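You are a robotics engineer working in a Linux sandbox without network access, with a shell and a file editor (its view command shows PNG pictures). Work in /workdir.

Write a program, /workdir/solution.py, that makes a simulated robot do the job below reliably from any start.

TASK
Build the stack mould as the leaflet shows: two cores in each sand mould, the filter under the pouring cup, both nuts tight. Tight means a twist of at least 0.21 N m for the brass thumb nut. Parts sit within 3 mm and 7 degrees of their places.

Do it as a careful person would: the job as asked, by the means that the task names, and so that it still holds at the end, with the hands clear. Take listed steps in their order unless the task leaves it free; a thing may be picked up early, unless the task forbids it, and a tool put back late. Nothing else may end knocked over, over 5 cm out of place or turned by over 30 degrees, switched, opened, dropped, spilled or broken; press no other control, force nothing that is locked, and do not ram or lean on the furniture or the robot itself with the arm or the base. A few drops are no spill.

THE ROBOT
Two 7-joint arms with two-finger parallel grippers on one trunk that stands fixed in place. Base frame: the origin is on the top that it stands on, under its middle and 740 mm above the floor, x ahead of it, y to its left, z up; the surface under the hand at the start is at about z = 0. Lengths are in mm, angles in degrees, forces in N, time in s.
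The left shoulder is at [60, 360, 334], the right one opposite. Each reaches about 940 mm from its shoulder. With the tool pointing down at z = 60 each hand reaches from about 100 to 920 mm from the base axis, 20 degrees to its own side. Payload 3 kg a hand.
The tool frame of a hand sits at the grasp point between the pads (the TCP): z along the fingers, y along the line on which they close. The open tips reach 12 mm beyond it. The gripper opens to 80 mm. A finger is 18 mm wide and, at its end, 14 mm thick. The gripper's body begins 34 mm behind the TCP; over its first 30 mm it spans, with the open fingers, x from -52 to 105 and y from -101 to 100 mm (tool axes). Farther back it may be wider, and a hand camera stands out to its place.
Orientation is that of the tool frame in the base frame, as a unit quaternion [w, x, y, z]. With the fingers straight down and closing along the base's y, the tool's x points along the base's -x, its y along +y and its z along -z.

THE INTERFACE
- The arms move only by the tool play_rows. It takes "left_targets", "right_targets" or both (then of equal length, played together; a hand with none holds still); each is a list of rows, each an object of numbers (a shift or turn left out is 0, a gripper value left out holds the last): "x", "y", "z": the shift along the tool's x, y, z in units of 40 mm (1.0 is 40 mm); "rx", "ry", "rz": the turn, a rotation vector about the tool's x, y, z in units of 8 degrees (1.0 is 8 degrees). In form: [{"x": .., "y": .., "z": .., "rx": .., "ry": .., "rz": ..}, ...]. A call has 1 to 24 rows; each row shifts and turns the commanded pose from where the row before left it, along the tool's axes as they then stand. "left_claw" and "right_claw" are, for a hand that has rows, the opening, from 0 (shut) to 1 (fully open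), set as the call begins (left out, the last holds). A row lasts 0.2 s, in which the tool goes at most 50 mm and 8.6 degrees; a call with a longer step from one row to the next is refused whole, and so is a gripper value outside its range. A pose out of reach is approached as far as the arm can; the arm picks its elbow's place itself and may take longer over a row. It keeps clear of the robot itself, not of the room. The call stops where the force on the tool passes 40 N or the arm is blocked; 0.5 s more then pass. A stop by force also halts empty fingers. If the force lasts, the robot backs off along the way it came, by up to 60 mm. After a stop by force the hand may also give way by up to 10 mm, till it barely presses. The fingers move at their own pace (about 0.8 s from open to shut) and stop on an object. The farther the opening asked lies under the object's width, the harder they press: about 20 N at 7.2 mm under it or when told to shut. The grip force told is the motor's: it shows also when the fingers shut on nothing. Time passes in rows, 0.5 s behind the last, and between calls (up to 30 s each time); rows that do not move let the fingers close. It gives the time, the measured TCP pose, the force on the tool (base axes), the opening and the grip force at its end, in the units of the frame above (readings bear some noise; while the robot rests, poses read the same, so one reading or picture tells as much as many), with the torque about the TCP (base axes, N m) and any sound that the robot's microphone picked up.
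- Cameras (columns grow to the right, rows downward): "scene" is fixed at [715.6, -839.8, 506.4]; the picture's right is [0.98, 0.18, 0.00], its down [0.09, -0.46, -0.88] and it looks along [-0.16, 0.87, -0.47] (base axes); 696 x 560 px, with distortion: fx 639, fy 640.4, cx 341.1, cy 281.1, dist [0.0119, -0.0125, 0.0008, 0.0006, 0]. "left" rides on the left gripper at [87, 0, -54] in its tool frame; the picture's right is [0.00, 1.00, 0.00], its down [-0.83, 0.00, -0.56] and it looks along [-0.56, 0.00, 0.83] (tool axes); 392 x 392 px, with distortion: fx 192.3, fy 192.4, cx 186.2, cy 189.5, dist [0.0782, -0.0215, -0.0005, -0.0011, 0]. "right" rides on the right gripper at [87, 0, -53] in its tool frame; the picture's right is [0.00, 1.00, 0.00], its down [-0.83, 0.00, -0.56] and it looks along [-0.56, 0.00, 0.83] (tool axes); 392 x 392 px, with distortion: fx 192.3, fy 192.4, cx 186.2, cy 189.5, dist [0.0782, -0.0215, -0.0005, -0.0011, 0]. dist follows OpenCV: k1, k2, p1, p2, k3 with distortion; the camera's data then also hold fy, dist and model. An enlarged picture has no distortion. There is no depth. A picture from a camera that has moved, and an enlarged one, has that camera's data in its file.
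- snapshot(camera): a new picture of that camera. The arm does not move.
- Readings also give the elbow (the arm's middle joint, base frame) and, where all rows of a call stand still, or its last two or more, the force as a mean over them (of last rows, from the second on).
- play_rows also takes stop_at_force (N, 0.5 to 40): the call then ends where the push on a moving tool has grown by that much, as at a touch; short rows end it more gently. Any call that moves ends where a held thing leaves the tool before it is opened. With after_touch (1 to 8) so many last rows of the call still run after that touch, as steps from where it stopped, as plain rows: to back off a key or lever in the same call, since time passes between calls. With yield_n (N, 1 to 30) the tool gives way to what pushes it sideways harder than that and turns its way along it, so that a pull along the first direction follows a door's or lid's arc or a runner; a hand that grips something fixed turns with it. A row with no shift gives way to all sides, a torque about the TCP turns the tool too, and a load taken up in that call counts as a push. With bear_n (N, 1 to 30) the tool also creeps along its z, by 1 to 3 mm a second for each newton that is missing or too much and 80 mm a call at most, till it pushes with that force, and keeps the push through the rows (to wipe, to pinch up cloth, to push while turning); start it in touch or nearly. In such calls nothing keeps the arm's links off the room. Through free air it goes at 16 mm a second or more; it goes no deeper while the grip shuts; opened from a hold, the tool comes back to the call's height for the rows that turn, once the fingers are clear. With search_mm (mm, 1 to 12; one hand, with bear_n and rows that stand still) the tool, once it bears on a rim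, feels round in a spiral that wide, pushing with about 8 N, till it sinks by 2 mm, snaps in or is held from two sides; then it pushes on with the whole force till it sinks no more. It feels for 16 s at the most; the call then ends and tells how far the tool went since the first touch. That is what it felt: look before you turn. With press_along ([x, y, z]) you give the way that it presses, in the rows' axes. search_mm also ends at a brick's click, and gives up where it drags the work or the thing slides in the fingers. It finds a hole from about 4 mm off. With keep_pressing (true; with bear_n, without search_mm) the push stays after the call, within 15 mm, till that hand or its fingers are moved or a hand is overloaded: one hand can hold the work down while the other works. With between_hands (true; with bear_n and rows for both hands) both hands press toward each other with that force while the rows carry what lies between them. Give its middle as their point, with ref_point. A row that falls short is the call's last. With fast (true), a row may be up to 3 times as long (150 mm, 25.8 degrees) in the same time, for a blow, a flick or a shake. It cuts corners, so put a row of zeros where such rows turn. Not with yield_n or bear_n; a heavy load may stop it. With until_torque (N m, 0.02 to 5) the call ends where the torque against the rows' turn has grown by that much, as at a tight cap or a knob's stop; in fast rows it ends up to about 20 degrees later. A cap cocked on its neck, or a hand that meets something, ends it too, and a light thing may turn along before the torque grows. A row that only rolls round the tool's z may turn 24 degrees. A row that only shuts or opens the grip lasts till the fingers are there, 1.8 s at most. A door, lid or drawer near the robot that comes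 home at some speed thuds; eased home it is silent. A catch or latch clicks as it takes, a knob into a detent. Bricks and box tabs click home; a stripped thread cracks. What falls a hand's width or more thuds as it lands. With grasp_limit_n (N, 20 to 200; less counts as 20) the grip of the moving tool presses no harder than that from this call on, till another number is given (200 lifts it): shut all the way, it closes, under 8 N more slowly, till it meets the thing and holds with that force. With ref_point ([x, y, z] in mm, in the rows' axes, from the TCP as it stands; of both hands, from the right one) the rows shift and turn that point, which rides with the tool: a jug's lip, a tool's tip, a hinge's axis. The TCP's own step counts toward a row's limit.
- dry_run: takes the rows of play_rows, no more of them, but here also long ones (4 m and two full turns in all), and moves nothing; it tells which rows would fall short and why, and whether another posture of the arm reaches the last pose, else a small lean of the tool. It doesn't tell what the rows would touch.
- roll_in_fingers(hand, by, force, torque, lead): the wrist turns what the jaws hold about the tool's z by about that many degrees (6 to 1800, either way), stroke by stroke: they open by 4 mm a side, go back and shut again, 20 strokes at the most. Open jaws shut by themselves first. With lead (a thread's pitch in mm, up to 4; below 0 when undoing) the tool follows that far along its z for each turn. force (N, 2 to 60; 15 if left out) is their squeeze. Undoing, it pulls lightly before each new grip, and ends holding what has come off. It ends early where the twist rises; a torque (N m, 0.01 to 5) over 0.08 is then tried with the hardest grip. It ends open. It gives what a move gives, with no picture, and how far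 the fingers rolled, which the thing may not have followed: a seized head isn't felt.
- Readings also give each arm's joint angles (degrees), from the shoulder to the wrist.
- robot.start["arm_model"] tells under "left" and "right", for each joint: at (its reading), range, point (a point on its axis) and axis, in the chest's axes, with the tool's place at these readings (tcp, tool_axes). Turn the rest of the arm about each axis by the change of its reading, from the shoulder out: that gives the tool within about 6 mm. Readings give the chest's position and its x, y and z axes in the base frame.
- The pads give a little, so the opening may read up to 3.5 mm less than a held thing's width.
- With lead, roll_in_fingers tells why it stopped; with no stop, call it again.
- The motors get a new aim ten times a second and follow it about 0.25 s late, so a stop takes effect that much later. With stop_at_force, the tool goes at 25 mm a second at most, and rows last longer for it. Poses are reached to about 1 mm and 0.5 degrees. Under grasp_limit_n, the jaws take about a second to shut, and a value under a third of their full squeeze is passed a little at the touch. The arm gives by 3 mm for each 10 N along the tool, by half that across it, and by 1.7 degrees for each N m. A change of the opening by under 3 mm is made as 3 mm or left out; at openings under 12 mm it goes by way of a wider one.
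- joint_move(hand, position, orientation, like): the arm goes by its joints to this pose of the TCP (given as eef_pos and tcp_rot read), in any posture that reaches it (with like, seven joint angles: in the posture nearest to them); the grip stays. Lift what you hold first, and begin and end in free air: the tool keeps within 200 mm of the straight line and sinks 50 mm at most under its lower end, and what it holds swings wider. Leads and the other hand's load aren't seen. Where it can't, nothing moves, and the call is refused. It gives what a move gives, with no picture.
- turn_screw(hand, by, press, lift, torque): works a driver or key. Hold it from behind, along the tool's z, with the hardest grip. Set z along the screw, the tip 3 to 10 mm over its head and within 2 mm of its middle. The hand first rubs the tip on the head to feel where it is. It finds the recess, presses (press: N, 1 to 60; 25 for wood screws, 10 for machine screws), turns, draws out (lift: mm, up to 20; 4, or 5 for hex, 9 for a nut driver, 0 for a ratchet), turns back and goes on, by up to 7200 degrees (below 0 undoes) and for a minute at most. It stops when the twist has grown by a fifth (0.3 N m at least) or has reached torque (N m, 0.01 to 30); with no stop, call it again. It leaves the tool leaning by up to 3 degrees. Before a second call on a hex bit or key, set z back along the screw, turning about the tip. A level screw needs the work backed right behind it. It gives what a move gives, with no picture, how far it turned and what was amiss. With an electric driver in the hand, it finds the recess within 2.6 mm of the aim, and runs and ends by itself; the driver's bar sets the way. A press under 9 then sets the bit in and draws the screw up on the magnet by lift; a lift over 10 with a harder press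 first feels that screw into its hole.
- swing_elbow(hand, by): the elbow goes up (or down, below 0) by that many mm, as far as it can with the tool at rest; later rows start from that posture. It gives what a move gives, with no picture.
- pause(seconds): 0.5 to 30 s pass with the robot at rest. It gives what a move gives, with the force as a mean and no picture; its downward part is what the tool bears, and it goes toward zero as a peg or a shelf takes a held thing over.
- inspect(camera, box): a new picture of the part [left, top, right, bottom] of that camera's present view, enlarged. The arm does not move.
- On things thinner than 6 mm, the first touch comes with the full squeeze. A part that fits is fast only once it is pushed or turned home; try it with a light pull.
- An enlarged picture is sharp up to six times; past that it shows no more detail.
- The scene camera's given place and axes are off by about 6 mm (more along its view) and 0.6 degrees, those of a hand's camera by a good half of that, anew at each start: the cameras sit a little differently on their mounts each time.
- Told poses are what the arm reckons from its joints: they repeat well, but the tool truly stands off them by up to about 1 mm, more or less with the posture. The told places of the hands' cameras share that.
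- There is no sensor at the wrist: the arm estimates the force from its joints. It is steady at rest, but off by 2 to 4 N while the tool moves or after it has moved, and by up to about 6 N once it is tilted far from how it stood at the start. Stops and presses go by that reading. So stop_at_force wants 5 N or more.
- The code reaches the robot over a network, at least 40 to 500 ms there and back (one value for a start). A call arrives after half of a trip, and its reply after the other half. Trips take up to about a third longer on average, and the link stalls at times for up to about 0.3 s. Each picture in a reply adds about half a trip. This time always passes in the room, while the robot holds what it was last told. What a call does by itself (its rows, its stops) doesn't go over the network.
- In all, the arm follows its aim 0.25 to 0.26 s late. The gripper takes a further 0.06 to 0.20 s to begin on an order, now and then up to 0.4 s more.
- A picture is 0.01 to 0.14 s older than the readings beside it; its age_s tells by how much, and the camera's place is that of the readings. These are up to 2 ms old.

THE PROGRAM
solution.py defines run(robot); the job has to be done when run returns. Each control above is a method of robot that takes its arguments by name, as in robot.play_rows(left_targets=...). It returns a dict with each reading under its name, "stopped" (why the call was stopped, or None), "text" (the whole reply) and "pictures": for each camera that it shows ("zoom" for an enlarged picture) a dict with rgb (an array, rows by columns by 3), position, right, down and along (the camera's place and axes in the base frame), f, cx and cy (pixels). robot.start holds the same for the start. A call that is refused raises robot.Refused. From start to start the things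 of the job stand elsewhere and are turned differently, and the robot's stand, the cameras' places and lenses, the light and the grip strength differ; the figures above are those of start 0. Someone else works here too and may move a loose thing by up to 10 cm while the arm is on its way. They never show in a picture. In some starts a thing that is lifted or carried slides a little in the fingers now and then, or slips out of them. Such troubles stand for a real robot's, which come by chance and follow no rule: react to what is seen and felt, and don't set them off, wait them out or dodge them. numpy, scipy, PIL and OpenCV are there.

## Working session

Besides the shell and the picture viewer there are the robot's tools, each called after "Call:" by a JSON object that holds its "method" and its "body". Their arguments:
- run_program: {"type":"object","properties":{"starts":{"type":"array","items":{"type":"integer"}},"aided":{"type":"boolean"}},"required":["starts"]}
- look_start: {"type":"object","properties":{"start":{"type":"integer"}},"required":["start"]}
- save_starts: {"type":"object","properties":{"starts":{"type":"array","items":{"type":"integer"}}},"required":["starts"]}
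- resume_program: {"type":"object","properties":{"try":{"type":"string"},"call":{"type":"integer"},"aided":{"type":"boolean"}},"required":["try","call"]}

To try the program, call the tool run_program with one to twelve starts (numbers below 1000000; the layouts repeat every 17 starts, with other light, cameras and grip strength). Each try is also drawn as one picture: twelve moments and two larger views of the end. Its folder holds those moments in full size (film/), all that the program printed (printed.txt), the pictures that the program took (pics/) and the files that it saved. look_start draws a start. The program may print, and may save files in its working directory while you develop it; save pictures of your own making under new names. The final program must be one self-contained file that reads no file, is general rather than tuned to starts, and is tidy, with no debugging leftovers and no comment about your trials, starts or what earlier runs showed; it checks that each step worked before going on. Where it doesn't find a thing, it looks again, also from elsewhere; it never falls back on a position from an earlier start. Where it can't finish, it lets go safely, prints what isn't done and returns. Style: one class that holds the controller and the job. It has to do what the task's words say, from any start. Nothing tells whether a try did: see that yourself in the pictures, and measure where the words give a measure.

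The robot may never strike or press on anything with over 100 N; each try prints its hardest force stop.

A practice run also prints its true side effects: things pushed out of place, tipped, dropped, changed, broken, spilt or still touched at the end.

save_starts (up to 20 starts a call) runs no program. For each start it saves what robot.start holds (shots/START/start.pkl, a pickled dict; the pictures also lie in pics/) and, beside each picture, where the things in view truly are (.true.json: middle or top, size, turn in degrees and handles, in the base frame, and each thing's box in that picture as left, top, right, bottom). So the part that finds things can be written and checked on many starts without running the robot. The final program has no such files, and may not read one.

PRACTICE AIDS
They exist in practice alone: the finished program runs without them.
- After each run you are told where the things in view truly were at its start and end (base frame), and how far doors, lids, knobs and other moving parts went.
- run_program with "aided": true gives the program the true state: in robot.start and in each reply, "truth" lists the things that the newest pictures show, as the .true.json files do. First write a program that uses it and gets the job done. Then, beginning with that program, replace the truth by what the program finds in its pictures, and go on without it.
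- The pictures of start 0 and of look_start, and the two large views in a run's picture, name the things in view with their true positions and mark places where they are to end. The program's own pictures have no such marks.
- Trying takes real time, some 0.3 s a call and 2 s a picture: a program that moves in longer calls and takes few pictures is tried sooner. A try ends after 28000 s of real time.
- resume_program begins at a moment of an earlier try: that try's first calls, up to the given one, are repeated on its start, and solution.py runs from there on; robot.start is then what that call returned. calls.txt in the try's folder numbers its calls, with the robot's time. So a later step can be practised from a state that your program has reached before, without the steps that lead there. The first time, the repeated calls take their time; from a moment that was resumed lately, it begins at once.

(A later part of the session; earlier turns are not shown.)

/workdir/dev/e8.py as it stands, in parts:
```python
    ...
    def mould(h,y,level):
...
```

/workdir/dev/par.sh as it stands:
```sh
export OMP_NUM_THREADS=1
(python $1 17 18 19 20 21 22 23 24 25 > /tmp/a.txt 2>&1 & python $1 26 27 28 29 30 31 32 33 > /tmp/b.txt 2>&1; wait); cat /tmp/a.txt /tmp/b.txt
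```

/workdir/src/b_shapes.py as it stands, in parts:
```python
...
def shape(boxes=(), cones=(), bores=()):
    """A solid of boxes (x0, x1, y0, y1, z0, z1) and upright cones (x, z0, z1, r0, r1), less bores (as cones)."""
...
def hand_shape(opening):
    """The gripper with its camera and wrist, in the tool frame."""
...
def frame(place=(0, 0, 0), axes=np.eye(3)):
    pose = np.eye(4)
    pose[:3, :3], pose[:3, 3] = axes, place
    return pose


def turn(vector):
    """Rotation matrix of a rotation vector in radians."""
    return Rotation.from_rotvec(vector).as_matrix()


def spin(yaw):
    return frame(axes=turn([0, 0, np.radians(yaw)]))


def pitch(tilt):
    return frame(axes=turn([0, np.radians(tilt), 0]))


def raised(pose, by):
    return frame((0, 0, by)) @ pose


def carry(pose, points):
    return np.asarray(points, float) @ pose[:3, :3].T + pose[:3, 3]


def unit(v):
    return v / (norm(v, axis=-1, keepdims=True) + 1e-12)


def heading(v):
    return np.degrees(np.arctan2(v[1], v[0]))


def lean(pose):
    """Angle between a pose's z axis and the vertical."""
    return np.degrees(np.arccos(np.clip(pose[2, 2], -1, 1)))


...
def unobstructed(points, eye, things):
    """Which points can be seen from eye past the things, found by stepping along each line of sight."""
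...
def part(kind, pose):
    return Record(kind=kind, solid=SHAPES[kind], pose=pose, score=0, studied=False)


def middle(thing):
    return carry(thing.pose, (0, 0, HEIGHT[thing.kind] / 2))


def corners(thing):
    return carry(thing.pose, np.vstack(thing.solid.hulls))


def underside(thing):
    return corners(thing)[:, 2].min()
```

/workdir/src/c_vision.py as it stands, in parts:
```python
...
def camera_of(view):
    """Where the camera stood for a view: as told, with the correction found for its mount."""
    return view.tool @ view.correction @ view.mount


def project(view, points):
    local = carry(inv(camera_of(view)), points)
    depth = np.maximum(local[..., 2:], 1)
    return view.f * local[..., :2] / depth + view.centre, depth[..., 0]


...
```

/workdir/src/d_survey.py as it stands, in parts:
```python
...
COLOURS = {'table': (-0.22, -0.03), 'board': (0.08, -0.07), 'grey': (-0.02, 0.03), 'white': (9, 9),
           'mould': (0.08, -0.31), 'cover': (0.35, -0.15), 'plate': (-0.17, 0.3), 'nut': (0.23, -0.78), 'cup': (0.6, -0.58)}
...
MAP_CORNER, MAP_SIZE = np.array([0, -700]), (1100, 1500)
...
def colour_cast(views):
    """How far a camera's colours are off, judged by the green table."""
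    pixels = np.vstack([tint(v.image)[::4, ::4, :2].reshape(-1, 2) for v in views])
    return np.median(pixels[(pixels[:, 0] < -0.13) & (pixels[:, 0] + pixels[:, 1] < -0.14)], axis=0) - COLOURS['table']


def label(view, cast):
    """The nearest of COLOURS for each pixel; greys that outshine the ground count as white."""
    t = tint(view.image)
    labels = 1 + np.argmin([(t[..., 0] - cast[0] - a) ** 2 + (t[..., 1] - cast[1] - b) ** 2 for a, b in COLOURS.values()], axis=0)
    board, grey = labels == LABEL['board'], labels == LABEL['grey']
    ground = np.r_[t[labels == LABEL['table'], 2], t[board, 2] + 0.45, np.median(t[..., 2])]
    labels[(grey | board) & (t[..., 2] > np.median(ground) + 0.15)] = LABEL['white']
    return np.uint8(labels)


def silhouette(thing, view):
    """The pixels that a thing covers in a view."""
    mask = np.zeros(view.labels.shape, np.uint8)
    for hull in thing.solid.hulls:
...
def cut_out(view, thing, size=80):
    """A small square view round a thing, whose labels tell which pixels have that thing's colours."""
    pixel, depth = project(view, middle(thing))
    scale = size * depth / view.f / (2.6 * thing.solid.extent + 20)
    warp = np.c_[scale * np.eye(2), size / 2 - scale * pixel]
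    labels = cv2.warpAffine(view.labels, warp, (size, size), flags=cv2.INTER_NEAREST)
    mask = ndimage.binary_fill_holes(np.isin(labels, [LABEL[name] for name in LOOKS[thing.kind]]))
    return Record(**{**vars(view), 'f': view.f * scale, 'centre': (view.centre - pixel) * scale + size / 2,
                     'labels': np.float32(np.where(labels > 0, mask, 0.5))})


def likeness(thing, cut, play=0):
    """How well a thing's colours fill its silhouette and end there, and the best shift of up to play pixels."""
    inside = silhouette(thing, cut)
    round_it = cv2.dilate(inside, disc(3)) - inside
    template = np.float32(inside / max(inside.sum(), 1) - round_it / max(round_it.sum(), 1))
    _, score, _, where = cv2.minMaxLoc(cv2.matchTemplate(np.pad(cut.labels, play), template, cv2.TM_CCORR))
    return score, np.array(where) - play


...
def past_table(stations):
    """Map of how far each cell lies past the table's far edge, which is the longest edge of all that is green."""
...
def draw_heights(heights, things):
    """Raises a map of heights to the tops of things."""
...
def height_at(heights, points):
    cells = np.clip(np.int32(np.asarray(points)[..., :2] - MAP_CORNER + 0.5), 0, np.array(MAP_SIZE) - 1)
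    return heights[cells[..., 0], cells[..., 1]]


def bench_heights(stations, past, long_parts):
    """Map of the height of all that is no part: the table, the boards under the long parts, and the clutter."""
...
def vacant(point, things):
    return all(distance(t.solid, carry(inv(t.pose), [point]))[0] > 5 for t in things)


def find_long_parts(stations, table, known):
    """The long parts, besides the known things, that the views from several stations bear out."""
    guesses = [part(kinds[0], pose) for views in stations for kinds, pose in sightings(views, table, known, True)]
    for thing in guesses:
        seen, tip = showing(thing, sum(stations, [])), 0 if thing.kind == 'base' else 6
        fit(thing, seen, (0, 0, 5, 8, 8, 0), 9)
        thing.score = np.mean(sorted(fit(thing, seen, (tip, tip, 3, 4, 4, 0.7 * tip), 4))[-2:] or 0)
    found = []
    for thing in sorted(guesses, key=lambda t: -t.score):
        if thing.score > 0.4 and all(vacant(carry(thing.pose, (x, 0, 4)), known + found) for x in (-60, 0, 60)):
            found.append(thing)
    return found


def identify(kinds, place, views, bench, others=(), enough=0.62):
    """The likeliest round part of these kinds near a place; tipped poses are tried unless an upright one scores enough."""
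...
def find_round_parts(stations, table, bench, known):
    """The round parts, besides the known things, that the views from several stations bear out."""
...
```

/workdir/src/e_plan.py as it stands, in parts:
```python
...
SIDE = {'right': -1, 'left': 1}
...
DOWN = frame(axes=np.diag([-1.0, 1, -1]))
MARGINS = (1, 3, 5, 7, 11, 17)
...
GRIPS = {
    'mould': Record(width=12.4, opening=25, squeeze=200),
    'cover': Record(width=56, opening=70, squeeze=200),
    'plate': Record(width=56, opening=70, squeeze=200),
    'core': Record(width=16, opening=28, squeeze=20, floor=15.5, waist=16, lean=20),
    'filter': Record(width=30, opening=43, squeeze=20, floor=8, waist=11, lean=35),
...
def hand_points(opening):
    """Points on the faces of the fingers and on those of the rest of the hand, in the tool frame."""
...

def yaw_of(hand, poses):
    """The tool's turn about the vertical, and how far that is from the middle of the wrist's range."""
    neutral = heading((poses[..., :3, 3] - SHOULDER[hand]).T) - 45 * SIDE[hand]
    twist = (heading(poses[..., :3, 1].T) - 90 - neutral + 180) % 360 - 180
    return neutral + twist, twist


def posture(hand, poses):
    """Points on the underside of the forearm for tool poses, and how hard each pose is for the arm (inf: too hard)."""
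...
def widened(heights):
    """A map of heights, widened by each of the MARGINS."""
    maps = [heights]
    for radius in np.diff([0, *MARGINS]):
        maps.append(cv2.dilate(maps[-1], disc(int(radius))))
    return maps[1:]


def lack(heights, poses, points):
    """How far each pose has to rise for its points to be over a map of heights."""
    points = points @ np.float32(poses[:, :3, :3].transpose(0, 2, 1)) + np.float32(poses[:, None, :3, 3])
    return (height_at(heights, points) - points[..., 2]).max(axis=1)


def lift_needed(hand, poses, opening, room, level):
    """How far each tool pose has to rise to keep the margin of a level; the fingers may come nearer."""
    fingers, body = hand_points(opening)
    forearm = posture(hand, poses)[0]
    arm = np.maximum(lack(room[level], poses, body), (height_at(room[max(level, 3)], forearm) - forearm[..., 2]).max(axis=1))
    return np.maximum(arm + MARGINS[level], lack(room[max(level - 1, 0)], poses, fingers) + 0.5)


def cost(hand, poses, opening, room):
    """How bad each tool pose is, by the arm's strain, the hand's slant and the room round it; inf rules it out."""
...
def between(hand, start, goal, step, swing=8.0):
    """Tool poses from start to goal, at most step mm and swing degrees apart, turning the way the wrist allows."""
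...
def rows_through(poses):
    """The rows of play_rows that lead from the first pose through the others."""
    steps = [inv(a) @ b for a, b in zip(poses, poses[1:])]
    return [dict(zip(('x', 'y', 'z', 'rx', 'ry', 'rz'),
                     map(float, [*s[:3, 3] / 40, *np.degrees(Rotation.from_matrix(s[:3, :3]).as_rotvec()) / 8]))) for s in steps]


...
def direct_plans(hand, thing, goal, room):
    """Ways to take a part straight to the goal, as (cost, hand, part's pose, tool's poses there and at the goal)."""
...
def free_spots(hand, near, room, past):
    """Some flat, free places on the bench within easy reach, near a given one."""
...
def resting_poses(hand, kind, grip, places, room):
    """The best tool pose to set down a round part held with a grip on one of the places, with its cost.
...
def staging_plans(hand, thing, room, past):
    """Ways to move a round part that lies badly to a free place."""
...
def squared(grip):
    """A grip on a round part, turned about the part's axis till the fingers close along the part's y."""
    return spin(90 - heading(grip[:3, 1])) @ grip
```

```bash
cd /workdir; (sh dev/par.sh dev/t_plan.py > /tmp/plans.txt 2>&1 &) ; cat > src/f_job.py <<'EOF'


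# ------------------------------------------------------------------------------------------------- job

def leaflet():
    """The steps in their order, as (kind of part, its place along the line of the rods, height of its underside)."""
    steps, z = [], BASE_TOP
    for _ in range(4):
        steps += [('mould', 0, z)] + [('core', x, z + HEIGHT['mould'] - SEAT_DEPTH) for x in SEATS]
        z += HEIGHT['mould']
    top = z + HEIGHT['cover']
    steps += [('cover', 0, z), ('filter', 0, top - RECESS_DEPTH), ('plate', 0, top)]
    steps += [('collar', x, top + HEIGHT['plate']) for x in RODS]
    steps += [('nut', x, top + HEIGHT['plate'] + HEIGHT['collar']) for x in RODS] + [('cup', 0, top)]
    return [Record(kind=kind, x=x, z=z) for kind, x, z in steps]


STATIONS = {'right': ((230, -230), (540, -170)), 'left': ((420, 330), (630, 290))}
HOLDER = {'core': 'mould', 'filter': 'cover', 'cup': 'plate'}
NUT_PITCH, NUT_TORQUE = 1.25, 0.32


class Mishap(Exception):
    """A step went wrong in a way that another try may mend."""


class StackMouldBuilder:
    """Drives the robot and builds the stack mould."""

    def __init__(self, robot):
        self.robot, self.reply = robot, robot.start
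        self.correction, self.cast = {hand: np.eye(4) for hand in SIDE}, {}
        self.wide = {hand: self.view_of(hand, robot.start['pictures'][hand]) for hand in SIDE}
        self.opening = {hand: 80 for hand in SIDE}
        self.bench, self.past = np.zeros(MAP_SIZE, np.float32), None
        self.steps, self.stack, self.loose, self.surveys = leaflet(), [], [], 0
        self.hand, self.held, self.room = 'right', None, widened(self.bench)

    # Moving

    def tool(self, hand=None):
        hand = hand or self.hand
        w, x, y, z = self.reply[f'{hand}_tcp_rot']
        return frame(self.reply[f'{hand}_eef_pos'], Rotation.from_quat([x, y, z, w]).as_matrix())

    def width(self):
        return self.reply[f'{self.hand}_grip_width']

    def play(self, poses, **options):
        """Leads the tool through poses; tells whether it was stopped by a touch that the options ask for."""
        rows = rows_through([self.tool(), *poses])
        for k in range(0, len(rows), 24):
            self.reply = self.robot.play_rows(**{f'{self.hand}_targets': rows[k:k + 24],
                                                 f'{self.hand}_claw': 0 if self.held else self.opening[self.hand] / 80}, **options)
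            if self.held and self.width() < GRIPS[self.held.kind].width - 5:
                kind, self.held = self.held.kind, None
                raise Mishap(f'the {kind} is not in the fingers')
            if self.reply['stopped'] and not options:
                raise Mishap(self.reply['stopped'])
            if self.reply['stopped']:
                return True
        return False

    def move(self, goal, step=25, rest=0, **options):
        return self.play(between(self.hand, self.tool(), goal, step) + [goal] * rest, **options)

    def lower(self, goal, step=2.5, force=7):
        """Feels its way to the goal; tells whether it touched something."""
        return self.move(goal, step, stop_at_force=force)

    def route(self, hand, start, goal, opening):
        """Tool poses that lead from start to goal over all that stands between them."""
        way = np.array([start, *between(hand, start, goal, 36)])
        lifts = lift_needed(hand, way, opening, self.room, len(MARGINS) - 1)
        lifts = np.maximum(lifts, lack(self.room[-1], way, hand_points(opening)[0]) + 15)
        if self.held:
            lifts = np.maximum(lifts, lack(self.room[-1], way, carry(self.held.pose, skin(self.held.kind))) + 15)
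        if lifts.max() <= 0:
            return list(way[1:])
        heights, k = ndimage.maximum_filter1d(way[:, 2, 3] + np.maximum(lifts + 5, 0), 3), np.arange(len(way))
        way[:, 2, 3] = (heights - 30 * np.abs(k - k[:, None])).max(axis=1)
        return [*between(hand, start, way[0], 30), *way[1:], way[-1], *between(hand, way[-1], goal, 12 if lifts[-1] > 0 else 30)]

    def travel(self, goal, opening=None):
        """Takes the working hand to the goal through free air, and lets it come to rest."""
        self.opening[self.hand] = opening or self.opening[self.hand]
        self.play(self.route(self.hand, self.tool(), goal, self.opening[self.hand]) + [goal])

    def use(self, hand):
        """Makes a hand the working one; the other one waits at its own side."""
        if hand != self.hand:
            self.park()
        self.hand = hand

    def park(self):
        self.travel(frame((400, 470 * SIDE[self.hand], 330)) @ DOWN)

    def reachable(self, hand, poses):
        """Whether the arm can go through these tool poses."""
        poses = [self.tool(hand), *poses]
        way = [pose for a, b in zip(poses, poses[1:]) for pose in between(hand, a, b, 1000, 100)]
        try:
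            return 'every row is in reach' in self.robot.dry_run(**{f'{hand}_targets': rows_through(poses[:1] + way)})['text']
        except self.robot.Refused:
            return False

    def update_room(self, without=None):
        self.room = widened(draw_heights(self.bench, self.others(without)))

    def others(self, thing):
        return [t for t in self.stack + self.loose if t is not thing]

    # Looking

    def view_of(self, hand, picture):
        tool = self.tool(hand)
        camera = frame(picture['position'], np.c_[picture['right'], picture['down'], picture['along']])
        view = Record(image=cv2.GaussianBlur(np.float32(picture['rgb']), (0, 0), 0.9), f=picture['f'], tool=tool,
                      centre=np.array([picture['cx'], picture['cy']]), mount=inv(tool) @ camera, correction=self.correction[hand],
                      gripper=Record(solid=hand_shape(self.reply[f'{hand}_grip_width']), pose=tool), screens=[])
        if hand in self.cast:
            view.labels = label(view, self.cast[hand])
        return view

    def zoom(self, centre, half):
        """An enlarged view of a square of the working hand's picture."""
        size = len(self.wide[self.hand].image) - 1
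        half = np.clip(half, size / 12, size / 2)
        centre = np.clip(centre, half, size - half)
        self.reply = self.robot.inspect(camera=self.hand, box=[float(v) for v in (*centre - half, *centre + half)])
        view = self.view_of(self.hand, self.reply['pictures']['zoom'])
        if self.held:
            view.screens = [part(self.held.kind, view.tool @ self.held.pose)]
        return view

    def look(self, points, border=12):
        """A view of some points with a border of so many mm round them."""
        wide = Record(**{**vars(self.wide[self.hand]), 'tool': self.tool()})
        pixels, depth = project(wide, points)
        pixels = np.clip(pixels, 0, len(wide.image))
        return self.zoom((pixels.min(axis=0) + pixels.max(axis=0)) / 2,
                         np.ptp(pixels, axis=0).max() / 2 + border * wide.f / np.median(depth) + 4)

    def viewpoints(self, point, away, count, variety):
        """Tool poses from which the camera sees a point from well-spread directions.

        With a variety above 0 the hand is also turned differently for each; below 0 it is turned little.
        """
        mount, poses, rays = self.wide[self.hand].mount, [], []
        neutral = yaw_of(self.hand, frame(point))
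        for twist, tilt, slant, bearing in product(range(-120, 121, 40), (5, 25, 45), (8, 38), range(0, 360, 45)):
            axes, ray = spin(neutral[0] - neutral[1] + twist) @ pitch(tilt) @ DOWN, (spin(bearing) @ pitch(slant))[:3, 2]
            sight = -ray @ (axes @ mount)[:3, :3]
            line = point + np.arange(20, away, 4)[:, None] * ray
            if abs(sight[0]) < 0.6 * sight[2] and -0.7 * sight[2] < sight[1] < 0.25 * sight[2] \
                    and (height_at(self.room[2], line) < line[:, 2]).all():
                poses.append(frame(point + away * ray - (axes @ mount)[:3, 3]) @ axes)
                rays.append(ray)
        poses, rays = np.reshape(poses, (-1, 4, 4)), np.reshape(rays, (-1, 3))
        costs = cost(self.hand, poses, 80, self.room)

        def unlike(pose):
            return np.degrees(Rotation.from_matrix(poses[:, :3, :3] @ pose[:3, :3].T).magnitude())

        chosen, spread = [], rays[:, 2] * -30 + min(variety, 0) * unlike(self.tool())
        while len(chosen) < count and np.isfinite(costs).any():
            best = np.argmax(spread - 5 * costs)
            costs[best] = np.inf
            if self.reachable(self.hand, [poses[best]]):
                apart = np.degrees(np.arccos(np.clip(rays @ rays[best], -1, 1))) + variety * unlike(poses[best])
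                spread = np.minimum(spread, apart) if chosen else apart
                chosen.append(poses[best])
        return sorted(chosen, key=lambda pose: yaw_of(self.hand, pose)[0]) if variety > 0 else chosen

    def views_round(self, thing, count=3, variety=-0.2):
        """Close views of a thing from several sides, by the nearer hand."""
        point, views = middle(thing), []
        self.use('left' if point[1] > 60 else 'right')
        self.update_room(thing)
        poses = self.viewpoints(point, 215 if thing.kind in LONG else 170, count, variety)
        self.update_room()
        for pose in poses:
            self.travel(pose, 80)
            views.append(self.look(corners(thing), 10 if thing.kind in LONG else 25))
        return views

    def study(self, thing):
        """Measures a thing from close by, whichever way it lies; tells whether it is there."""
        views, others = self.views_round(thing), self.others(thing)
        if len(views) < 2:
            return False
        if thing.kind in LONG:
            fit(thing, views, (3, 3, 10, 10, 10, 4), 12, others)
            thing.score = np.mean(fit(thing, views, (5, 5, 3, 3, 3, 3), 4, others))
        else:
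            kinds = SYMMETRIC if thing.kind in SYMMETRIC else (thing.kind,)
            for _ in range(2):
                place = middle(thing)
                vars(thing).update(vars(identify(kinds, place, views, self.bench, others, 0.75)))
                if norm(middle(thing) - place) < 4:
                    break
        thing.studied = True
        return thing.score > 0.5

    def calibrate(self, hand):
        """Finds how a hand's camera sits on its mount, from views all round a mould."""
        slabs = [t for t in self.loose if t.kind in ('mould', 'cover') and (middle(t)[1] > 60) == (hand == 'left')]
        if not slabs:
            raise Mishap(f'no mould in sight of the {hand} hand')
        slab = min(slabs, key=lambda t: norm(middle(t)[:2] - (500, 280 * SIDE[hand])) + 150 * (t.kind == 'cover'))
        views = self.views_round(slab, 4, 1)
        fit(slab, views, (3, 3, 5, 5, 5, 5), 9, self.others(slab), calibrate=True)
        if np.mean(fit(slab, views, (3, 3, 3, 3, 3, 3), 3, self.others(slab), calibrate=True)) < 0.5:
            self.correction[hand][:] = np.eye(4)
            raise Mishap(f'the {hand} camera does not measure the mould')

    def overview(self, hand):
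        """Views of a hand's side of the bench from high up, from new places each time."""
        self.use(hand)
        stations, axes = [], pitch(19) @ DOWN
        shift = min(self.surveys, 1) * 60 * np.array([np.cos(2.4 * self.surveys), np.sin(2.4 * self.surveys)])
        for place in STATIONS[hand]:
            camera = (place[0] + min(shift[0], 0), place[1] + shift[1], 520)
            self.travel(frame(camera - (axes @ self.wide[hand].mount)[:3, 3]) @ axes, 80)
            size = len(self.wide[hand].image)
            stations.append([self.zoom(size * np.array(spot), 0.174 * size) for spot in product((0, 0.5, 1), (0, 0.48))])
        if hand not in self.cast:
            self.cast[hand] = colour_cast(sum(stations, []))
        for view in sum(stations, []):
            view.labels = label(view, self.cast[hand])
        return stations

    def missing(self):
        """The kinds of which fewer are known, and well seen, than the steps to come need."""
        need, have = [step.kind for step in self.steps], [t.kind for t in self.loose if t.studied or sure(t)]
        return [kind for kind in GRIPS if have.count(kind) < need.count(kind)]

    def survey(self):
        """Finds all parts that are not yet in their places, and the first time what else stands on the bench."""
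        stations = self.overview(self.hand) + self.overview('left' if self.hand == 'right' else 'right')
        self.surveys += 1
        if self.past is None:
            past = past_table(stations)
            self.loose = find_long_parts(stations, past < 12, [])
            self.bench = bench_heights(stations, past, self.loose)
            for hand in sorted(SIDE, key=lambda hand: hand != self.hand):
                self.calibrate(hand)
            self.past = past_table(stations)
        known = self.stack if len(self.stack) > 1 else []
        self.loose = find_long_parts(stations, self.past < 12, known)
        if not known:
            self.stack = sorted((t for t in self.loose if t.kind == 'base'), key=lambda t: -t.score)[:1]
            self.loose = [t for t in self.loose if t.kind != 'base']
            self.bench = bench_heights(stations, self.past, self.stack + self.loose)
        self.loose += find_round_parts(stations, self.past < 12, self.bench, self.stack + self.loose)
        for thing in sorted((t for t in self.loose if not sure(t)), key=lambda t: -t.score):
            alike = SYMMETRIC if thing.kind in SYMMETRIC else (thing.kind,)
            if not set(alike) & set(self.missing()) or not self.study(thing) or not vacant(middle(thing), self.others(thing)):
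                self.loose = [t for t in self.loose if t is not thing]
        self.update_room()

    # Picking

    def plan(self, things, goal):
        """The best way that the arms can go to bring one of the things to the goal, or else nearer to that."""
        for staging in (False, True):
            for thing in things:
                self.update_room(thing)
                if not staging:
                    plans = [plan for hand in SIDE for plan in direct_plans(hand, thing, goal, self.room)]
                else:
                    plans = [plan for hand in SIDE if thing.kind not in LONG for plan in staging_plans(hand, thing, self.room, self.past)]
                for plan in sorted(plans, key=lambda plan: plan.cost)[:12]:
                    above = [raised(pose, max(240 - pose[2, 3], 50)) for pose in (plan.pick, plan.place)]
                    if self.reachable(plan.hand, [above[0], plan.pick, above[0], above[1], plan.place]):
                        thing.pose, plan.thing = plan.pose, thing
                        return plan
        return None

    def confirm(self, thing, views):
        """Measures a thing anew where it is believed to be; tells whether it is there."""
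        others = self.others(thing)
        if thing.kind in LONG:
            found = part(thing.kind, thing.pose)
            found.score = np.mean(fit(found, views, (1, 1, 3, 4, 4, 1.5), 5, others))
        elif lean(thing.pose) < 0.1:
            found = identify((thing.kind,), middle(thing), views, self.bench, others, -1)
        else:
            found = part(thing.kind, thing.pose)
            found.score = np.mean(fit(found, views, (3, 3, 3, 2, 2, 1), 2.5, others))
        if found.score > 0.45:
            thing.pose = found.pose
        return found.score > 0.45

    def pick(self, plan):
        """Measures the plan's thing on the way down and takes it; tells whether it was there."""
        thing, hold, views = plan.thing, GRIPS[plan.thing.kind], []
        grip = inv(thing.pose) @ plan.pick
        clear = corners(thing)[:, 2].max() - carry(plan.pick, hand_points(hold.opening)[0])[:, 2].min() + 8
        self.use(plan.hand)
        self.update_room()
        self.travel(raised(plan.pick, clear + 45), hold.opening)
        views.append(self.look(corners(thing), 15))
        if not self.confirm(thing, views):
            return False
        self.move(raised(thing.pose @ grip, clear), 15, 1)
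        views.append(self.look(corners(thing)))
        if not self.confirm(thing, views):
            return False
        pick = thing.pose @ grip
        if self.lower(raised(pick, 0.6 * clear), 4) or self.lower(pick, 3) and self.tool()[2, 3] > pick[2, 3] + 2.5:
            self.move(raised(self.tool(), 40))
            return False
        self.loose = [t for t in self.loose if t is not thing]
        self.update_room()
        self.held = part(thing.kind, inv(grip))
        self.held.origin = thing.pose
        self.play([self.tool()], grasp_limit_n=hold.squeeze)
        if self.width() > hold.width + 2.5:
            self.release(hold.opening)
            raise Mishap(f'the {thing.kind} sits wrongly in the fingers')
        self.held.pose[[0, 2], 3] = (inv(self.tool()) @ thing.pose)[[0, 2], 3]
        self.move(raised(self.tool(), 16), 8)
        return True

    def measure_held(self, view):
        """Finds how the held part sits in the fingers; returns the angle by which it has turned there."""
        seen = Record(**{**vars(view), 'tool': np.eye(4), 'screens': [], 'gripper': Record(solid=view.gripper.solid, pose=np.eye(4))})
        held, long = self.held, self.held.kind in LONG
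        tries = [part(held.kind, held.pose)]
        tries[0].score = fit(tries[0], [seen], (1, 4, 1, 2, 0.6, 2) if long else (0.5, 3, 0.5, 1.2, 0.3, 1.2), 4)[0]
        if tries[0].score < 0.6:
            for tilt, slide in product((-20, -13, -6, 0, 6, 13, 20), (0, 5)):
                tries.append(part(held.kind, frame((0, 0, slide + 5)) @ pitch(tilt) @ frame((0, 0, -5)) @ held.pose))
                tries[-1].score = fit(tries[-1], [seen], (1, 5, 1, 4, 0.6, 4), 5)[0] - 0.08
        best = max(tries, key=lambda t: t.score)
        if best.score < 0.35:
            raise Mishap(f'the {held.kind} is not seen in the fingers')
        change, held.pose = np.degrees(np.arccos(np.clip(best.pose[:3, 2] @ held.pose[:3, 2], -1, 1))), best.pose
        return change

    def held_corners(self):
        return carry(self.tool(), corners(self.held))

    def release(self, opening, lift=35):
        """Opens the fingers and draws the hand up; returns the part as it was left."""
        thing, self.held, self.opening[self.hand] = part(self.held.kind, self.tool() @ self.held.pose), None, opening
        self.play([self.tool()])
        self.move(raised(self.tool(), lift), 12, 1)
        return thing

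    def set_down(self, place):
        """Puts the held part on the bench, about where a tool pose leaves it."""
        self.travel(raised(place, 30))
        self.measure_held(self.look(self.held_corners()))
        kind = self.held.kind
        ground = height_at(self.bench, carry(place, middle(self.held)))
        gap = 0 if kind in LONG else underside(part(kind, place @ self.held.pose)) - ground
        if not self.lower(raised(place, 5 - gap), 5):
            self.lower(raised(place, -1.5 - gap), 1.5, 5)
        thing = self.release(GRIPS[kind].opening)
        if kind not in LONG and lean(thing.pose) < 60:
            thing.pose = frame((*middle(thing)[:2], ground))
        self.loose.append(thing)
        self.update_room()
        return thing

    def put_back(self):
        """Frees the hand: a long part goes back where it was, a round one to a free place."""
        held = self.held
        if held.kind in LONG:
            return self.set_down(held.origin @ inv(held.pose))
        places = free_spots(self.hand, self.tool()[:3, 3], self.room, self.past)
        price, place = resting_poses(self.hand, held.kind, squared(inv(held.pose)), places, self.room) if len(places) else (np.inf, None)
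        return self.set_down(place if np.isfinite(price) else held.origin @ inv(held.pose))

    # Placing

    def holder(self, step):
        """The part that a step's part is set into, or else the base."""
        return [t for t in self.stack if t.kind == HOLDER.get(step.kind, 'base')][-1]

    def goal(self, step):
        holder = self.holder(step).pose
        return frame((*carry(holder, (step.x, 0, 0))[:2], holder[2, 3] + step.z - self.holder(step).level)) @ spin(heading(holder[:3, 0]))

    def aimed(self, step, place):
        """The tool pose, turned about like place, that brings the held part to the step's goal."""
        goal, held = self.goal(step), self.held
        if held.kind in LONG:
            return min((goal @ spin(yaw) @ inv(held.pose) for yaw in (0, 180)), key=lambda p: norm(p[:3, :3] - place[:3, :3]))
        axis = (place @ held.pose)[:3, 2]
        upright = frame(axes=turn(np.cross(axis, (0, 0, 1)) * (lean(place @ held.pose) > 3))) @ place
        return frame(goal[:3, 3] - (upright @ held.pose)[:3, 3]) @ upright

    def spy(self, step, hover):
        """A tool pose near hover from which the camera looks steeply down on the tips of the rods that a step needs."""
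        tips = carry(self.stack[0].pose, [(x + dx, dy, ROD_TOP + dz) for x in ([step.x] if step.x else RODS)
                                          for dx, dy, dz in ((-8, 0, 1), (8, 0, 1), (0, -8, -8), (0, 8, -8))])
        flat, options = spin(yaw_of(self.hand, hover)[0])[:3, :3], []
        for shift in product((-40, 0, 40, 70), (-100, -75, -50, -25, 0, 25, 50, 75, 100), (10, 40)):
            pose = frame(flat @ shift) @ hover
            wide = Record(**{**vars(self.wide[self.hand]), 'tool': pose})
            eye, size = camera_of(wide)[:3, 3], len(wide.image)
            screens = [Record(solid=hand_shape(self.width()), pose=pose), part(step.kind, pose @ self.held.pose)]
            seen = unobstructed(tips, eye, screens) & (np.abs(project(wide, tips)[0] - size / 2) < 0.44 * size).all(axis=1)
            options.append((np.mean(seen * (1 + unit(eye - tips)[:, 2])) - norm(shift) / 600, pose))
        options.sort(key=lambda option: -option[0])
        return next((pose for _, pose in options[:15] if np.isfinite(posture(self.hand, pose[None])[1][0])), hover)

    def measure_holder(self, step, views):
        """Measures anew what a step's part is to be set on."""
        holder = self.holder(step)
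        found = part('tips' if holder.kind == 'base' else holder.kind, holder.pose)
        slack = (0, 0, 0, 4, 4, 1) if found.kind == 'tips' and step.x else (0, 0, 2, 4, 4, 1)
        support = fit(found, views, slack, 5, [t for t in self.stack[1:] if t is not holder])
        if support.max() < 0.45:
            raise Mishap(f'the {holder.kind} is not where it was')
        holder.pose = found.pose

    def hover(self, step, place, entry):
        """Brings the held part over its goal, measuring both; returns the tool pose that it needs there."""
        on_rods = step.kind not in HOLDER
        target = self.aimed(step, place)
        if on_rods:
            self.travel(self.spy(step, raised(target, entry + 14)))
            marks = carry(self.stack[0].pose, [(x, 0, z) for x in ([step.x] if step.x else RODS) for z in (ROD_TOP - 20, ROD_TOP)])
        else:
            over = lift_needed(self.hand, target[None], self.opening[self.hand], self.room, len(MARGINS) - 1)[0] + 5
            self.travel(raised(target, max(over, entry + 50)))
            marks = corners(self.holder(step))
        views = [self.look(marks)]
        self.measure_holder(step, views)
        if on_rods:
            self.move(raised(self.aimed(step, place), entry + 14), 20, 1)
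        else:
            self.move(raised(self.aimed(step, place), max(over, entry + 50)))
            self.move(raised(self.aimed(step, place), entry + 14), 12, 1)
        views.append(self.look(np.vstack([self.held_corners(), marks if step.kind not in LONG else marks[:0]])))
        self.measure_held(views[-1])
        if step.kind not in LONG:
            self.measure_holder(step, views[0 if on_rods else 1:])
        target = self.aimed(step, place)
        if lift_needed(self.hand, target[None], self.opening[self.hand], self.room, 0)[0] > 2:
            raise Mishap(f'the {step.kind} has turned too far in the fingers')
        self.move(raised(target, entry + 8), 4)
        self.move(raised(target, entry + 3.5), 4)
        return target

    def insert(self, step, place):
        """Lowers the held part into its place and tells whether it got there; if not, it is lifted clear again."""
        entry = {'core': SEAT_DEPTH - 8, 'filter': RECESS_DEPTH, 'cup': HEIGHT['filter'] - RECESS_DEPTH}.get(step.kind, ROD_TOP - step.z)
        target = self.hover(step, place, entry)
        if step.kind == 'nut':
            return self.screw_down(step, target, entry)
        touched = self.lower(raised(target, max(entry - 9, -1.5)), 1.8, 6)
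        if step.kind in LONG and not touched:
            touched = self.measure_held(self.look(self.held_corners())) > 2
        if entry > 9 and not touched:
            touched = self.lower(raised(target, min(4, entry - 9)), 8, 10) or self.lower(raised(target, -2.5), 1.5, 6)
        if self.tool()[2, 3] < target[2, 3] + 2.2:
            return True
        self.move(raised(self.tool(), target[2, 3] + entry + 14 - self.tool()[2, 3]), 10)
        return False

    def screw_down(self, step, target, entry):
        raise NotImplementedError

    def seated(self, step, thing):
        """Whether a part that was just let go is seen in its place."""
        goal = self.goal(step)
        thing.pose = goal if thing.kind not in LONG else min((goal @ spin(yaw) for yaw in (0, 180)), key=lambda p: norm(p - thing.pose))
        if fit(thing, [self.look(corners(thing))], (1, 1, 1, 1, 1, 1), 2.5, self.stack)[0] < 0.5 and not self.study(thing):
            return False
        return thing.kind == step.kind and norm(middle(thing) - carry(goal, (0, 0, HEIGHT[step.kind] / 2))) < 2.5 \
            and min(lean(thing.pose), 180 - lean(thing.pose) if step.kind in SYMMETRIC else 180) < 5

    def attempt(self, step):
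        """One go at a step; tells whether its part is in its place after it."""
        goal = self.goal(step)
        things = sorted((t for t in self.loose if t.kind == step.kind), key=lambda t: norm(middle(t) - goal[:3, 3]))
        plan = self.plan(things, goal)
        if plan is None:
            raise Mishap(f'no {step.kind} is found that can be gripped')
        if not self.pick(plan):
            if not self.study(plan.thing):
                raise Mishap(f'the {step.kind} is not where it was')
            return False
        if not plan.final:
            self.set_down(plan.place)
            return False
        if not any(self.insert(step, plan.place) for _ in range(3)):
            self.put_back()
            return False
        thing = self.release(GRIPS[step.kind].opening) if self.held else part('nut', goal)
        if not self.seated(step, thing):
            if thing.score <= 0.5:
                raise Mishap(f'the {step.kind} is not in its place')
            self.loose.append(thing)
            return False
        thing.pose, thing.level = frame(thing.pose[:3, 3]) @ spin(heading(thing.pose[:3, 0])), step.z
        self.stack.append(thing)
        self.update_room()
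        return True

    def build(self):
        """Does the steps in their order; after a mishap it frees the hand, looks round again and goes on."""
        tries, lost = 0, True
        while self.steps and tries < 8:
            tries += 1
            try:
                if self.held:
                    self.put_back()
                if lost:
                    self.survey()
                    if not self.stack:
                        raise Mishap('the base is not found')
                    self.stack[0].level, lost = 0, False
                if self.attempt(self.steps[0]):
                    self.steps, tries = self.steps[1:], 0
            except (Mishap, self.robot.Refused) as mishap:
                print(f'Trying again: {mishap}')
                lost = True
        self.park()
        print('Not done: ' + ', '.join(step.kind for step in self.steps) if self.steps else 'The stack mould is built.')


def run(robot):
    StackMouldBuilder(robot).build()
EOF
python - <<'EOF'
s=open('/workdir/src/e_plan.py').read()
s=s.replace('''def yaw_of(''','''def skin(kind):
    """Points all over a part, in its own frame."""
    hull = np.vstack(SHAPES[kind].hulls)
    return np.float32(list(product(*[np.linspace(a, b, int((b - a) / 15) + 2) for a, b in zip(hull.min(axis=0), hull.max(axis=0))])))


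def yaw_of(''',1)
open('/workdir/src/e_plan.py','w').write(s)
s=open('/workdir/src/d_survey.py').read()
s=s.replace('''def find_long_parts(''','''def sure(thing):
    """Whether a far view is enough to go by for a thing."""
    return thing.kind in LONG or lean(thing.pose) < 0.1 and thing.score > (0.56 if thing.kind in SYMMETRIC else 0.45)


def find_long_parts(''',1)
s=s.replace('''    return np.uint8(labels)


def silhouette(thing, view):
    """The pixels that a thing covers in a view."""
    mask = np.zeros(view.labels.shape, np.uint8)''','''    return np.uint8(labels) * (1 - silhouette(view.gripper, view))


def silhouette(thing, view):
    """The pixels that a thing covers in a view."""
    mask = np.zeros(view.image.shape[:2], np.uint8)''')
s=s.replace("""'f': view.f * scale, 'centre': (view.centre - pixel) * scale + size / 2,
                     'labels': np.float32(np.where(labels > 0, mask, 0.5))})""","""'f': view.f * scale, 'centre': (view.centre - pixel) * scale + size / 2,
                     'image': np.float32(np.where(labels > 0, mask, 0.5))})""")
s=s.replace("np.pad(cut.labels, play)","np.pad(cut.image, play)").replace("whose labels tell which pixels","whose image tells which pixels")
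s=s.replace('"""The nearest of COLOURS for each pixel; greys that outshine the ground count as white."""','"""The nearest of COLOURS for each pixel, or 0 on the gripper; greys that outshine the ground count as white."""')
open('/workdir/src/d_survey.py','w').write(s)
EOF
sleep 100; cat /tmp/plans.txt
```

```text
(no output)
```

```bash
cd /workdir; df -h . | tail -1; head -5 runs/014_start7/calls.txt; ls runs/014_start7; cat > dev/trailer.py <<'EOF'


# ======================= development trailer =======================
import pickle, time, zlib, base64, traceback, copy
np.set_printoptions(suppress=True, precision=2, linewidth=200)
LOG, VIEWS, STATES = [], [], {}
B = StackMouldBuilder
def _d(t): return f"{t.kind} {middle(t).round(1)} yaw {heading(t.pose[:3,0]):.1f} lean {lean(t.pose):.1f} s{t.score:.2f}"
def _p(h,p): return f"{p[:3,3].round(1)} tw {yaw_of(h,p)[1]:.0f} tilt {np.degrees(np.arcsin(p[2,0])):.0f} roll {np.degrees(np.arcsin(p[2,1])):.0f}"
class Proxy:
    def __init__(s, r, n=0): s.r=r; s.n=n; s.start=r.start; s.Refused=r.Refused; s.t=r.start.get('t',0); s.truth=[]
    def __getattr__(s, k):
        f=getattr(s.r,k)
        def g(**a):
            s.n+=1; out=f(**a); s.t=out.get('t',s.t)
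            if out.get('truth'): s.truth=out['truth']
            if k in ('roll_in_fingers',) or (k=='dry_run' and 'every row is in reach' not in out['text']): print('     ',k,out['text'][:330].replace('\n',' '))
            return out
        return g
def wrap(name, after=None, before=None):
    f=getattr(B,name)
    def g(self,*a,**k):
        pre=before(self,*a,**k) if before else None
        try: out=f(self,*a,**k)
        except Mishap as e:
            print(f'   !{name}: {e}'); raise
        if after: after(self,out,pre,*a,**k)
        return out
    setattr(B,name,g)
def a_play(s,out,pre,poses,**o):
    h=s.hand; e=s.tool()[:3,3]-poses[-1][:3,3]; r=np.degrees(Rotation.from_matrix(s.tool()[:3,:3]@poses[-1][:3,:3].T).magnitude())
    print(f"      #{s.robot.n} t{s.robot.t:.0f} {h[0]} n{len(poses)} {s.tool()[:3,3].round(1)} e{e.round(1)} r{r:.1f} F{np.round(s.reply[h+'_contact_force'])} w{s.width()} g{s.reply[h+'_gripper_force']}",(s.reply['stopped'] or '')[:60], s.reply.get('sound') or '')
wrap('play',a_play)
def a_zoom(s,v,pre,*a):
    v.id=len(VIEWS)
    VIEWS.append(dict(png=cv2.imencode('.png',s.reply['pictures']['zoom']['rgb'])[1],f=v.f,tool=v.tool,centre=v.centre,mount=v.mount,correction=v.correction.copy(),width=s.width(),hand=s.hand,cast=s.cast.get(s.hand),held=copy.deepcopy(s.held and (s.held.kind,s.held.pose)),truth=s.robot.truth,n=s.robot.n))
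wrap('zoom',a_zoom)
_fit=fit; LAST=[None]
def fit(thing,views,slack,span,others=(),calibrate=False):
    p0=thing.pose.copy(); out=_fit(thing,views,slack,span,others,calibrate); LAST[0]=out
    LOG.append((thing.kind,[getattr(v,'id',None) for v in views],p0,thing.pose.copy(),out,[(t.kind,t.pose) for t in others],bool(len(views) and np.allclose(views[0].tool,np.eye(4)))))
    return out
def tru(s,t):
    T=[x for x in s.robot.truth if t.kind in x['name'] or (t.kind=='tips' and 'base' in x['name'])]
    if not T: return ''
    x=min(T,key=lambda x:norm(middle(t)-x['centre'])); return f"| true {x['centre']} {x['yaw']} {x['tilt']}"
wrap('confirm',lambda s,o,pre,t,v:print(f'   confirm v{v[-1].id} {o}',_d(t),'moved',(middle(t)-pre).round(1),'sup',LAST[0].round(2),tru(s,t)),lambda s,t,v:middle(t))
wrap('study',lambda s,o,pre,t:print(f'   study v{len(VIEWS)-1} {o}',pre,'->',_d(t),tru(s,t)),lambda s,t:_d(t))
def a_held(s,o,pre,v):
    w=part(s.held.kind,v.tool@s.held.pose); print(f'   held v{v.id} turn {o:.1f} shift',(middle(s.held)-pre).round(2),'sup',LAST[0].round(2),_d(w),tru(s,w))
wrap('measure_held',a_held,lambda s,v:middle(s.held))
wrap('measure_holder',lambda s,o,pre,st,v:print(f'   holder v{v[-1].id}',_d(s.holder(st)),'moved',(middle(s.holder(st))-pre).round(2),'sup',LAST[0].round(2),tru(s,s.holder(st))),lambda s,st,v:middle(s.holder(st)))
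wrap('seated',lambda s,o,pre,st,t:print(f'   seated v{len(VIEWS)-1} {o}',_d(t),'off',(t.pose[:3,3]-s.goal(st)[:3,3]).round(1),'sup',LAST[0].round(2),tru(s,t)))
wrap('insert',lambda s,o,pre,st,p:print(f'   insert {o}'))
wrap('plan',lambda s,p,pre,*a:print('  PLAN',p and f"{_d(p.thing)} {p.hand} final {p.final} c{p.cost:.1f} {_p(p.hand,p.pick)} -> {_p(p.hand,p.place)}"))
wrap('calibrate',lambda s,o,pre,h:print('   calib',h,s.correction[h][:3,3].round(2),np.degrees(Rotation.from_matrix(s.correction[h][:3,:3]).as_rotvec()).round(2),LAST[0].round(2)))
def a_survey(s,o,pre):
    for t in s.stack+s.loose: print('    ',_d(t))
    print('  SURVEY missing',s.missing(),'t',s.robot.t)
wrap('survey',a_survey)
def snapshot(s,tag):
    d={k:v for k,v in vars(s).items() if k not in('robot','reply','room')}
    d=copy.deepcopy(d)
    for v in d['wide'].values(): v.image=np.zeros(v.image.shape,np.uint8)
    if d['past'] is not None: d['past']=np.clip(d['past'],-120,120).astype(np.int8)
    d['bench']=d['bench'].astype(np.int16)
    STATES[s.robot.n]=(tag,zlib.compress(pickle.dumps(d),1))
T0=time.time()
def b_attempt(s,st):
    print(f'STEP {21-len(s.steps)} {st.kind} {st.x} call {s.robot.n} t {s.robot.t:.0f} real {time.time()-T0:.0f}'); snapshot(s,st.kind)
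wrap('attempt',None,b_attempt)
def restore(robot,n,blob):
    s=B.__new__(B); vars(s).update(pickle.loads(zlib.decompress(base64.b64decode(blob))))
    s.robot,s.reply=Proxy(robot,n),robot.start; s.bench=np.float32(s.bench); s.past=np.float32(s.past)
    for t in s.stack+s.loose: t.solid=SHAPES[t.kind]
    s.update_room()
    first=[True]; old=s.survey
    def survey():
        if first: first.pop()
        else: old()
    s.survey=survey
    return s
def run(robot):
    s=restore(robot,*RESUME) if RESUME else B(Proxy(robot))
    try: experiment(s)
    except BaseException: traceback.print_exc(); print(traceback.format_exc())
    print('END t',s.robot.t,'real',round(time.time()-T0))
    pickle.dump((VIEWS,LOG),open('views.pkl','wb')); pickle.dump(STATES,open('states.pkl','wb'))
def experiment(s): s.build()
RESUME=None
EOF
cat > dev/mk.py <<'EOF'
"""mk.py [final] | [exp=file] [resume=RUNDIR:CALL]"""
import sys,glob,pickle,base64
a=dict(x.split('=',1) if '=' in x else (x,1) for x in sys.argv[1:])
s=''.join(open(f).read() for f in sorted(glob.glob('/workdir/src/[a-z]_*.py')))
if 'final' not in a:
    s+=open('/workdir/dev/trailer.py').read()
    if 'exp' in a: s+=open(a['exp']).read()
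    if 'resume' in a:
        d,n=a['resume'].split(':'); S=pickle.load(open(f'/workdir/runs/{d}/states.pkl','rb'))
        s+=f"\nRESUME=({int(n)},{base64.b64encode(S[int(n)][1])!r})\n"
open('/workdir/solution.py','w').write(s); compile(s,'solution.py','exec'); print(len(s.splitlines()),'lines')
EOF
cat > dev/x1.py <<'EOF'
def experiment(s):
    s.steps=s.steps[:4]
    s.missing=lambda:[]
    s.build()
EOF
python dev/mk.py exp=dev/x1.py; sleep 45; cat /tmp/plans.txt
```

```text
/dev/vda        252G  3.3G   78G   4% /
1 1.3 s play_rows
2 2.8 s play_rows
3 4.6 s play_rows
4 5.7 s play_rows
5 7.5 s play_rows
calls.txt
film
film.png
pics
printed.txt
solution.py
1387 lines
== 0
  core lean 90 r STAGE c6.8 [ 709. -166.   16.] tw 120 tilt -24 roll 0 -> [ 481. -219.   32.] tw -33 tilt 46 roll 0
  plate lean 1 l  c5.3 [403. 408.  33.] tw 37 tilt 10 roll 1 -> [485. 107. 168.] tw -25 tilt 10 roll 0
  collar lean 40 l STAGE c6.9 [585. 462.  23.] tw -67 tilt 32 roll 9 -> [441. 380.  32.] tw 12 tilt 44 roll 0
  t 14
== 1
  core lean 90 r STAGE c18.3 [ 213. -275.   13.] tw 150 tilt 0 roll 0 -> [560. -76.  13.] tw 15 tilt 0 roll 0
  plate lean 2 l  c4.7 [679. 393.  32.] tw -3 tilt -2 roll 1 -> [378. 125. 166.] tw 27 tilt -0 roll -0
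  nut lean 0 l STAGE c2.4 [864. 235.  26.] tw -96 tilt 24 roll 0 -> [641. 338.  26.] tw -13 tilt 24 roll 0
  t 15
== 2
  core lean 90 r STAGE c6.7 [ 704. -243.   16.] tw 124 tilt -24 roll 0 -> [ 521. -259.   32.] tw 3 tilt 46 roll 0
  core lean 90 r STAGE c7.5 [698. -58.  19.] tw 107 tilt -24 roll 0 -> [640. -94.  32.] tw 20 tilt 52 roll -0
  core lean 90 r STAGE c6.3 [ 707. -114.   16.] tw 116 tilt -24 roll 0 -> [ 643. -302.   31.] tw -81 tilt 52 roll 0
  plate lean 0 l  c5.1 [403. 458.  33.] tw 29 tilt -0 roll 0 -> [427. 150. 167.] tw 3 tilt 0 roll -0
  collar lean 0 l  c5.9 [596. 518.  17.] tw -61 tilt 28 roll -0 -> [423. 160. 178.] tw -18 tilt 28 roll -0
  t 25
== 3
  t 8
== 4
  core lean 0 r  c5.1 [ 606. -264.   40.] tw -12 tilt -16 roll 0 -> [569. 105.  61.] tw -18 tilt -16 roll 0
  core lean 0 r  c5.0 [ 583. -338.   30.] tw 22 tilt -16 roll 0 -> [569. 105.  61.] tw -18 tilt -16 roll 0
  core lean 90 r STAGE c7.6 [ 700. -206.   19.] tw 119 tilt -24 roll 0 -> [ 480. -256.   33.] tw 31 tilt 46 roll 0
  plate lean 0 l  c5.0 [440. 459.  37.] tw 31 tilt -15 roll -0 -> [515.  76. 168.] tw 107 tilt -15 roll 0
  nut lean 37 l STAGE c5.1 [638. 511.  27.] tw -54 tilt 29 roll -2 -> [521. 459.  32.] tw -27 tilt 46 roll 0
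  t 10
== 5
  core lean 0 r  c5.0 [ 203. -281.   29.] tw 105 tilt 14 roll 0 -> [458.  69.  60.] tw -90 tilt 14 roll -0
  core lean 90 r STAGE c6.0 [ 415. -314.   16.] tw -104 tilt 42 roll -0 -> [ 402. -183.   32.] tw 48 tilt -34 roll -0
  collar lean 51 l STAGE c6.3 [812. 334.  23.] tw -82 tilt 33 roll 0 -> [675. 343.  27.] tw 17 tilt -18 roll -0
  nut lean 0 l STAGE c2.0 [858. 226.  26.] tw 75 tilt -18 roll 0 -> [679. 341.  26.] tw 17 tilt -18 roll 0
  t 21
== 6
  core lean 90 r STAGE c6.2 [662. -81.  16.] tw 19 tilt 42 roll -0 -> [ 600. -303.   32.] tw 39 tilt -34 roll -0
  plate lean 2 l  c5.2 [403. 408.  34.] tw 37 tilt 10 roll 2 -> [498.  87. 168.] tw -10 tilt 10 roll 0
  t 13
== 7
  plate lean 1 l  c4.9 [403. 458.  33.] tw 29 tilt -0 roll -1 -> [392.  78. 166.] tw 73 tilt -0 roll 0
  t 10
== 8
  core lean 90 r STAGE c6.8 [ 720. -280.   16.] tw 128 tilt -24 roll 0 -> [ 481. -299.   32.] tw -23 tilt 46 roll 0
  plate lean 1 l  c5.0 [403. 458.  33.] tw 29 tilt 0 roll -1 -> [368.  59. 167.] tw 83 tilt 0 roll -0
  nut lean 40 l STAGE c6.6 [648. 510.  23.] tw -46 tilt 32 roll -8 -> [479. 420.  32.] tw 7 tilt 44 roll 0
  t 11
== 9
  core lean 90 l STAGE c9.0 [ 178. -250.   16.] tw -10 tilt -24 roll 0 -> [481. 419.  22.] tw 7 tilt 46 roll -0
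  core lean 90 r STAGE c5.9 [ 403. -317.   16.] tw -85 tilt 42 roll 0 -> [ 403. -182.   32.] tw 78 tilt -34 roll 0
  plate lean 0 l  c4.8 [680. 392.  34.] tw -3 tilt -0 roll 0 -> [406. 149. 166.] tw 53 tilt -0 roll -0
  NONE collar [790.33 363.83   6.  ] yaw 0.00 lean 0.00
  nut lean 0 l STAGE c3.2 [889. 214.  26.] tw -105 tilt 24 roll -0 -> [641. 258.  26.] tw -5 tilt 24 roll 0
  t 18
== 10
  core lean 90 r STAGE c6.8 [ 720. -255.   16.] tw 125 tilt -24 roll 0 -> [ 641. -459.   22.] tw 25 tilt 46 roll 0
  plate lean 1 l  c5.2 [403. 458.  33.] tw 29 tilt -0 roll -1 -> [435. 156. 167.] tw -16 tilt 0 roll -0
  nut lean 0 l STAGE c2.4 [661. 499.  26.] tw -28 tilt 30 roll -0 -> [640. 260.  27.] tw -5 tilt 22 roll 0
  t 17
== 11
  core lean 90 l STAGE c7.8 [627.  29.  15.] tw -13 tilt -18 roll 0 -> [400.  99.  21.] tw 22 tilt 52 roll 0
  collar lean 7 l  c6.3 [485. 566.  19.] tw -65 tilt 32 roll -5 -> [424. 207. 178.] tw -16 tilt 28 roll -0
  nut lean 0 l STAGE c2.4 [644. 547.  26.] tw -23 tilt 30 roll -0 -> [560. 460.  27.] tw 4 tilt 22 roll -0
  t 17
== 12
  plate lean 0 l  c5.0 [403. 458.  35.] tw 29 tilt 10 roll -0 -> [343. 125. 168.] tw 82 tilt 10 roll -0
  t 10
== 13
  core lean 90 r STAGE c5.8 [ 572. -139.   18.] tw 67 tilt -30 roll 0 -> [ 527. -104.   31.] tw -104 tilt 52 roll -0
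  plate lean 2 l  c5.8 [762. 447.  34.] tw -10 tilt -1 roll -1 -> [475. 158. 167.] tw 40 tilt 0 roll 0
  NONE nut [938.94 275.67  17.29] yaw -0.00 lean 0.00
  t 15
== 14
  core lean 90 l STAGE c7.3 [ 153. -212.   19.] tw -9 tilt -24 roll 0 -> [555. 257.  32.] tw -93 tilt 52 roll 0
  collar lean 50 l STAGE c6.3 [815. 281.  35.] tw 123 tilt 1 roll -12 -> [678. 139.  30.] tw 65 tilt -28 roll -0
  nut lean 2 l STAGE c2.1 [861. 256.  30.] tw 84 tilt -13 roll -2 -> [639. 181.  26.] tw 2 tilt -12 roll 0
  t 26
== 15
  core lean 90 l STAGE c6.6 [700. -80.  16.] tw 77 tilt -24 roll 0 -> [478. 257.  31.] tw -61 tilt 52 roll -0
  plate lean 0 l  c5.1 [403. 458.  33.] tw 29 tilt -0 roll -0 -> [473.  35. 166.] tw 95 tilt -0 roll -0
  collar lean 44 l STAGE c6.7 [472. 511.  24.] tw -77 tilt 29 roll 7 -> [561. 459.  32.] tw -26 tilt 44 roll -0
  t 17
== 16
  core lean 90 r STAGE c5.4 [ 627. -369.   16.] tw 60 tilt -24 roll 0 -> [ 643. -302.   31.] tw -81 tilt 52 roll -0
  core lean 90 r STAGE c7.0 [ 584. -349.   19.] tw 46 tilt -24 roll 0 -> [ 645. -303.   32.] tw -81 tilt 52 roll 0
  t 20
```

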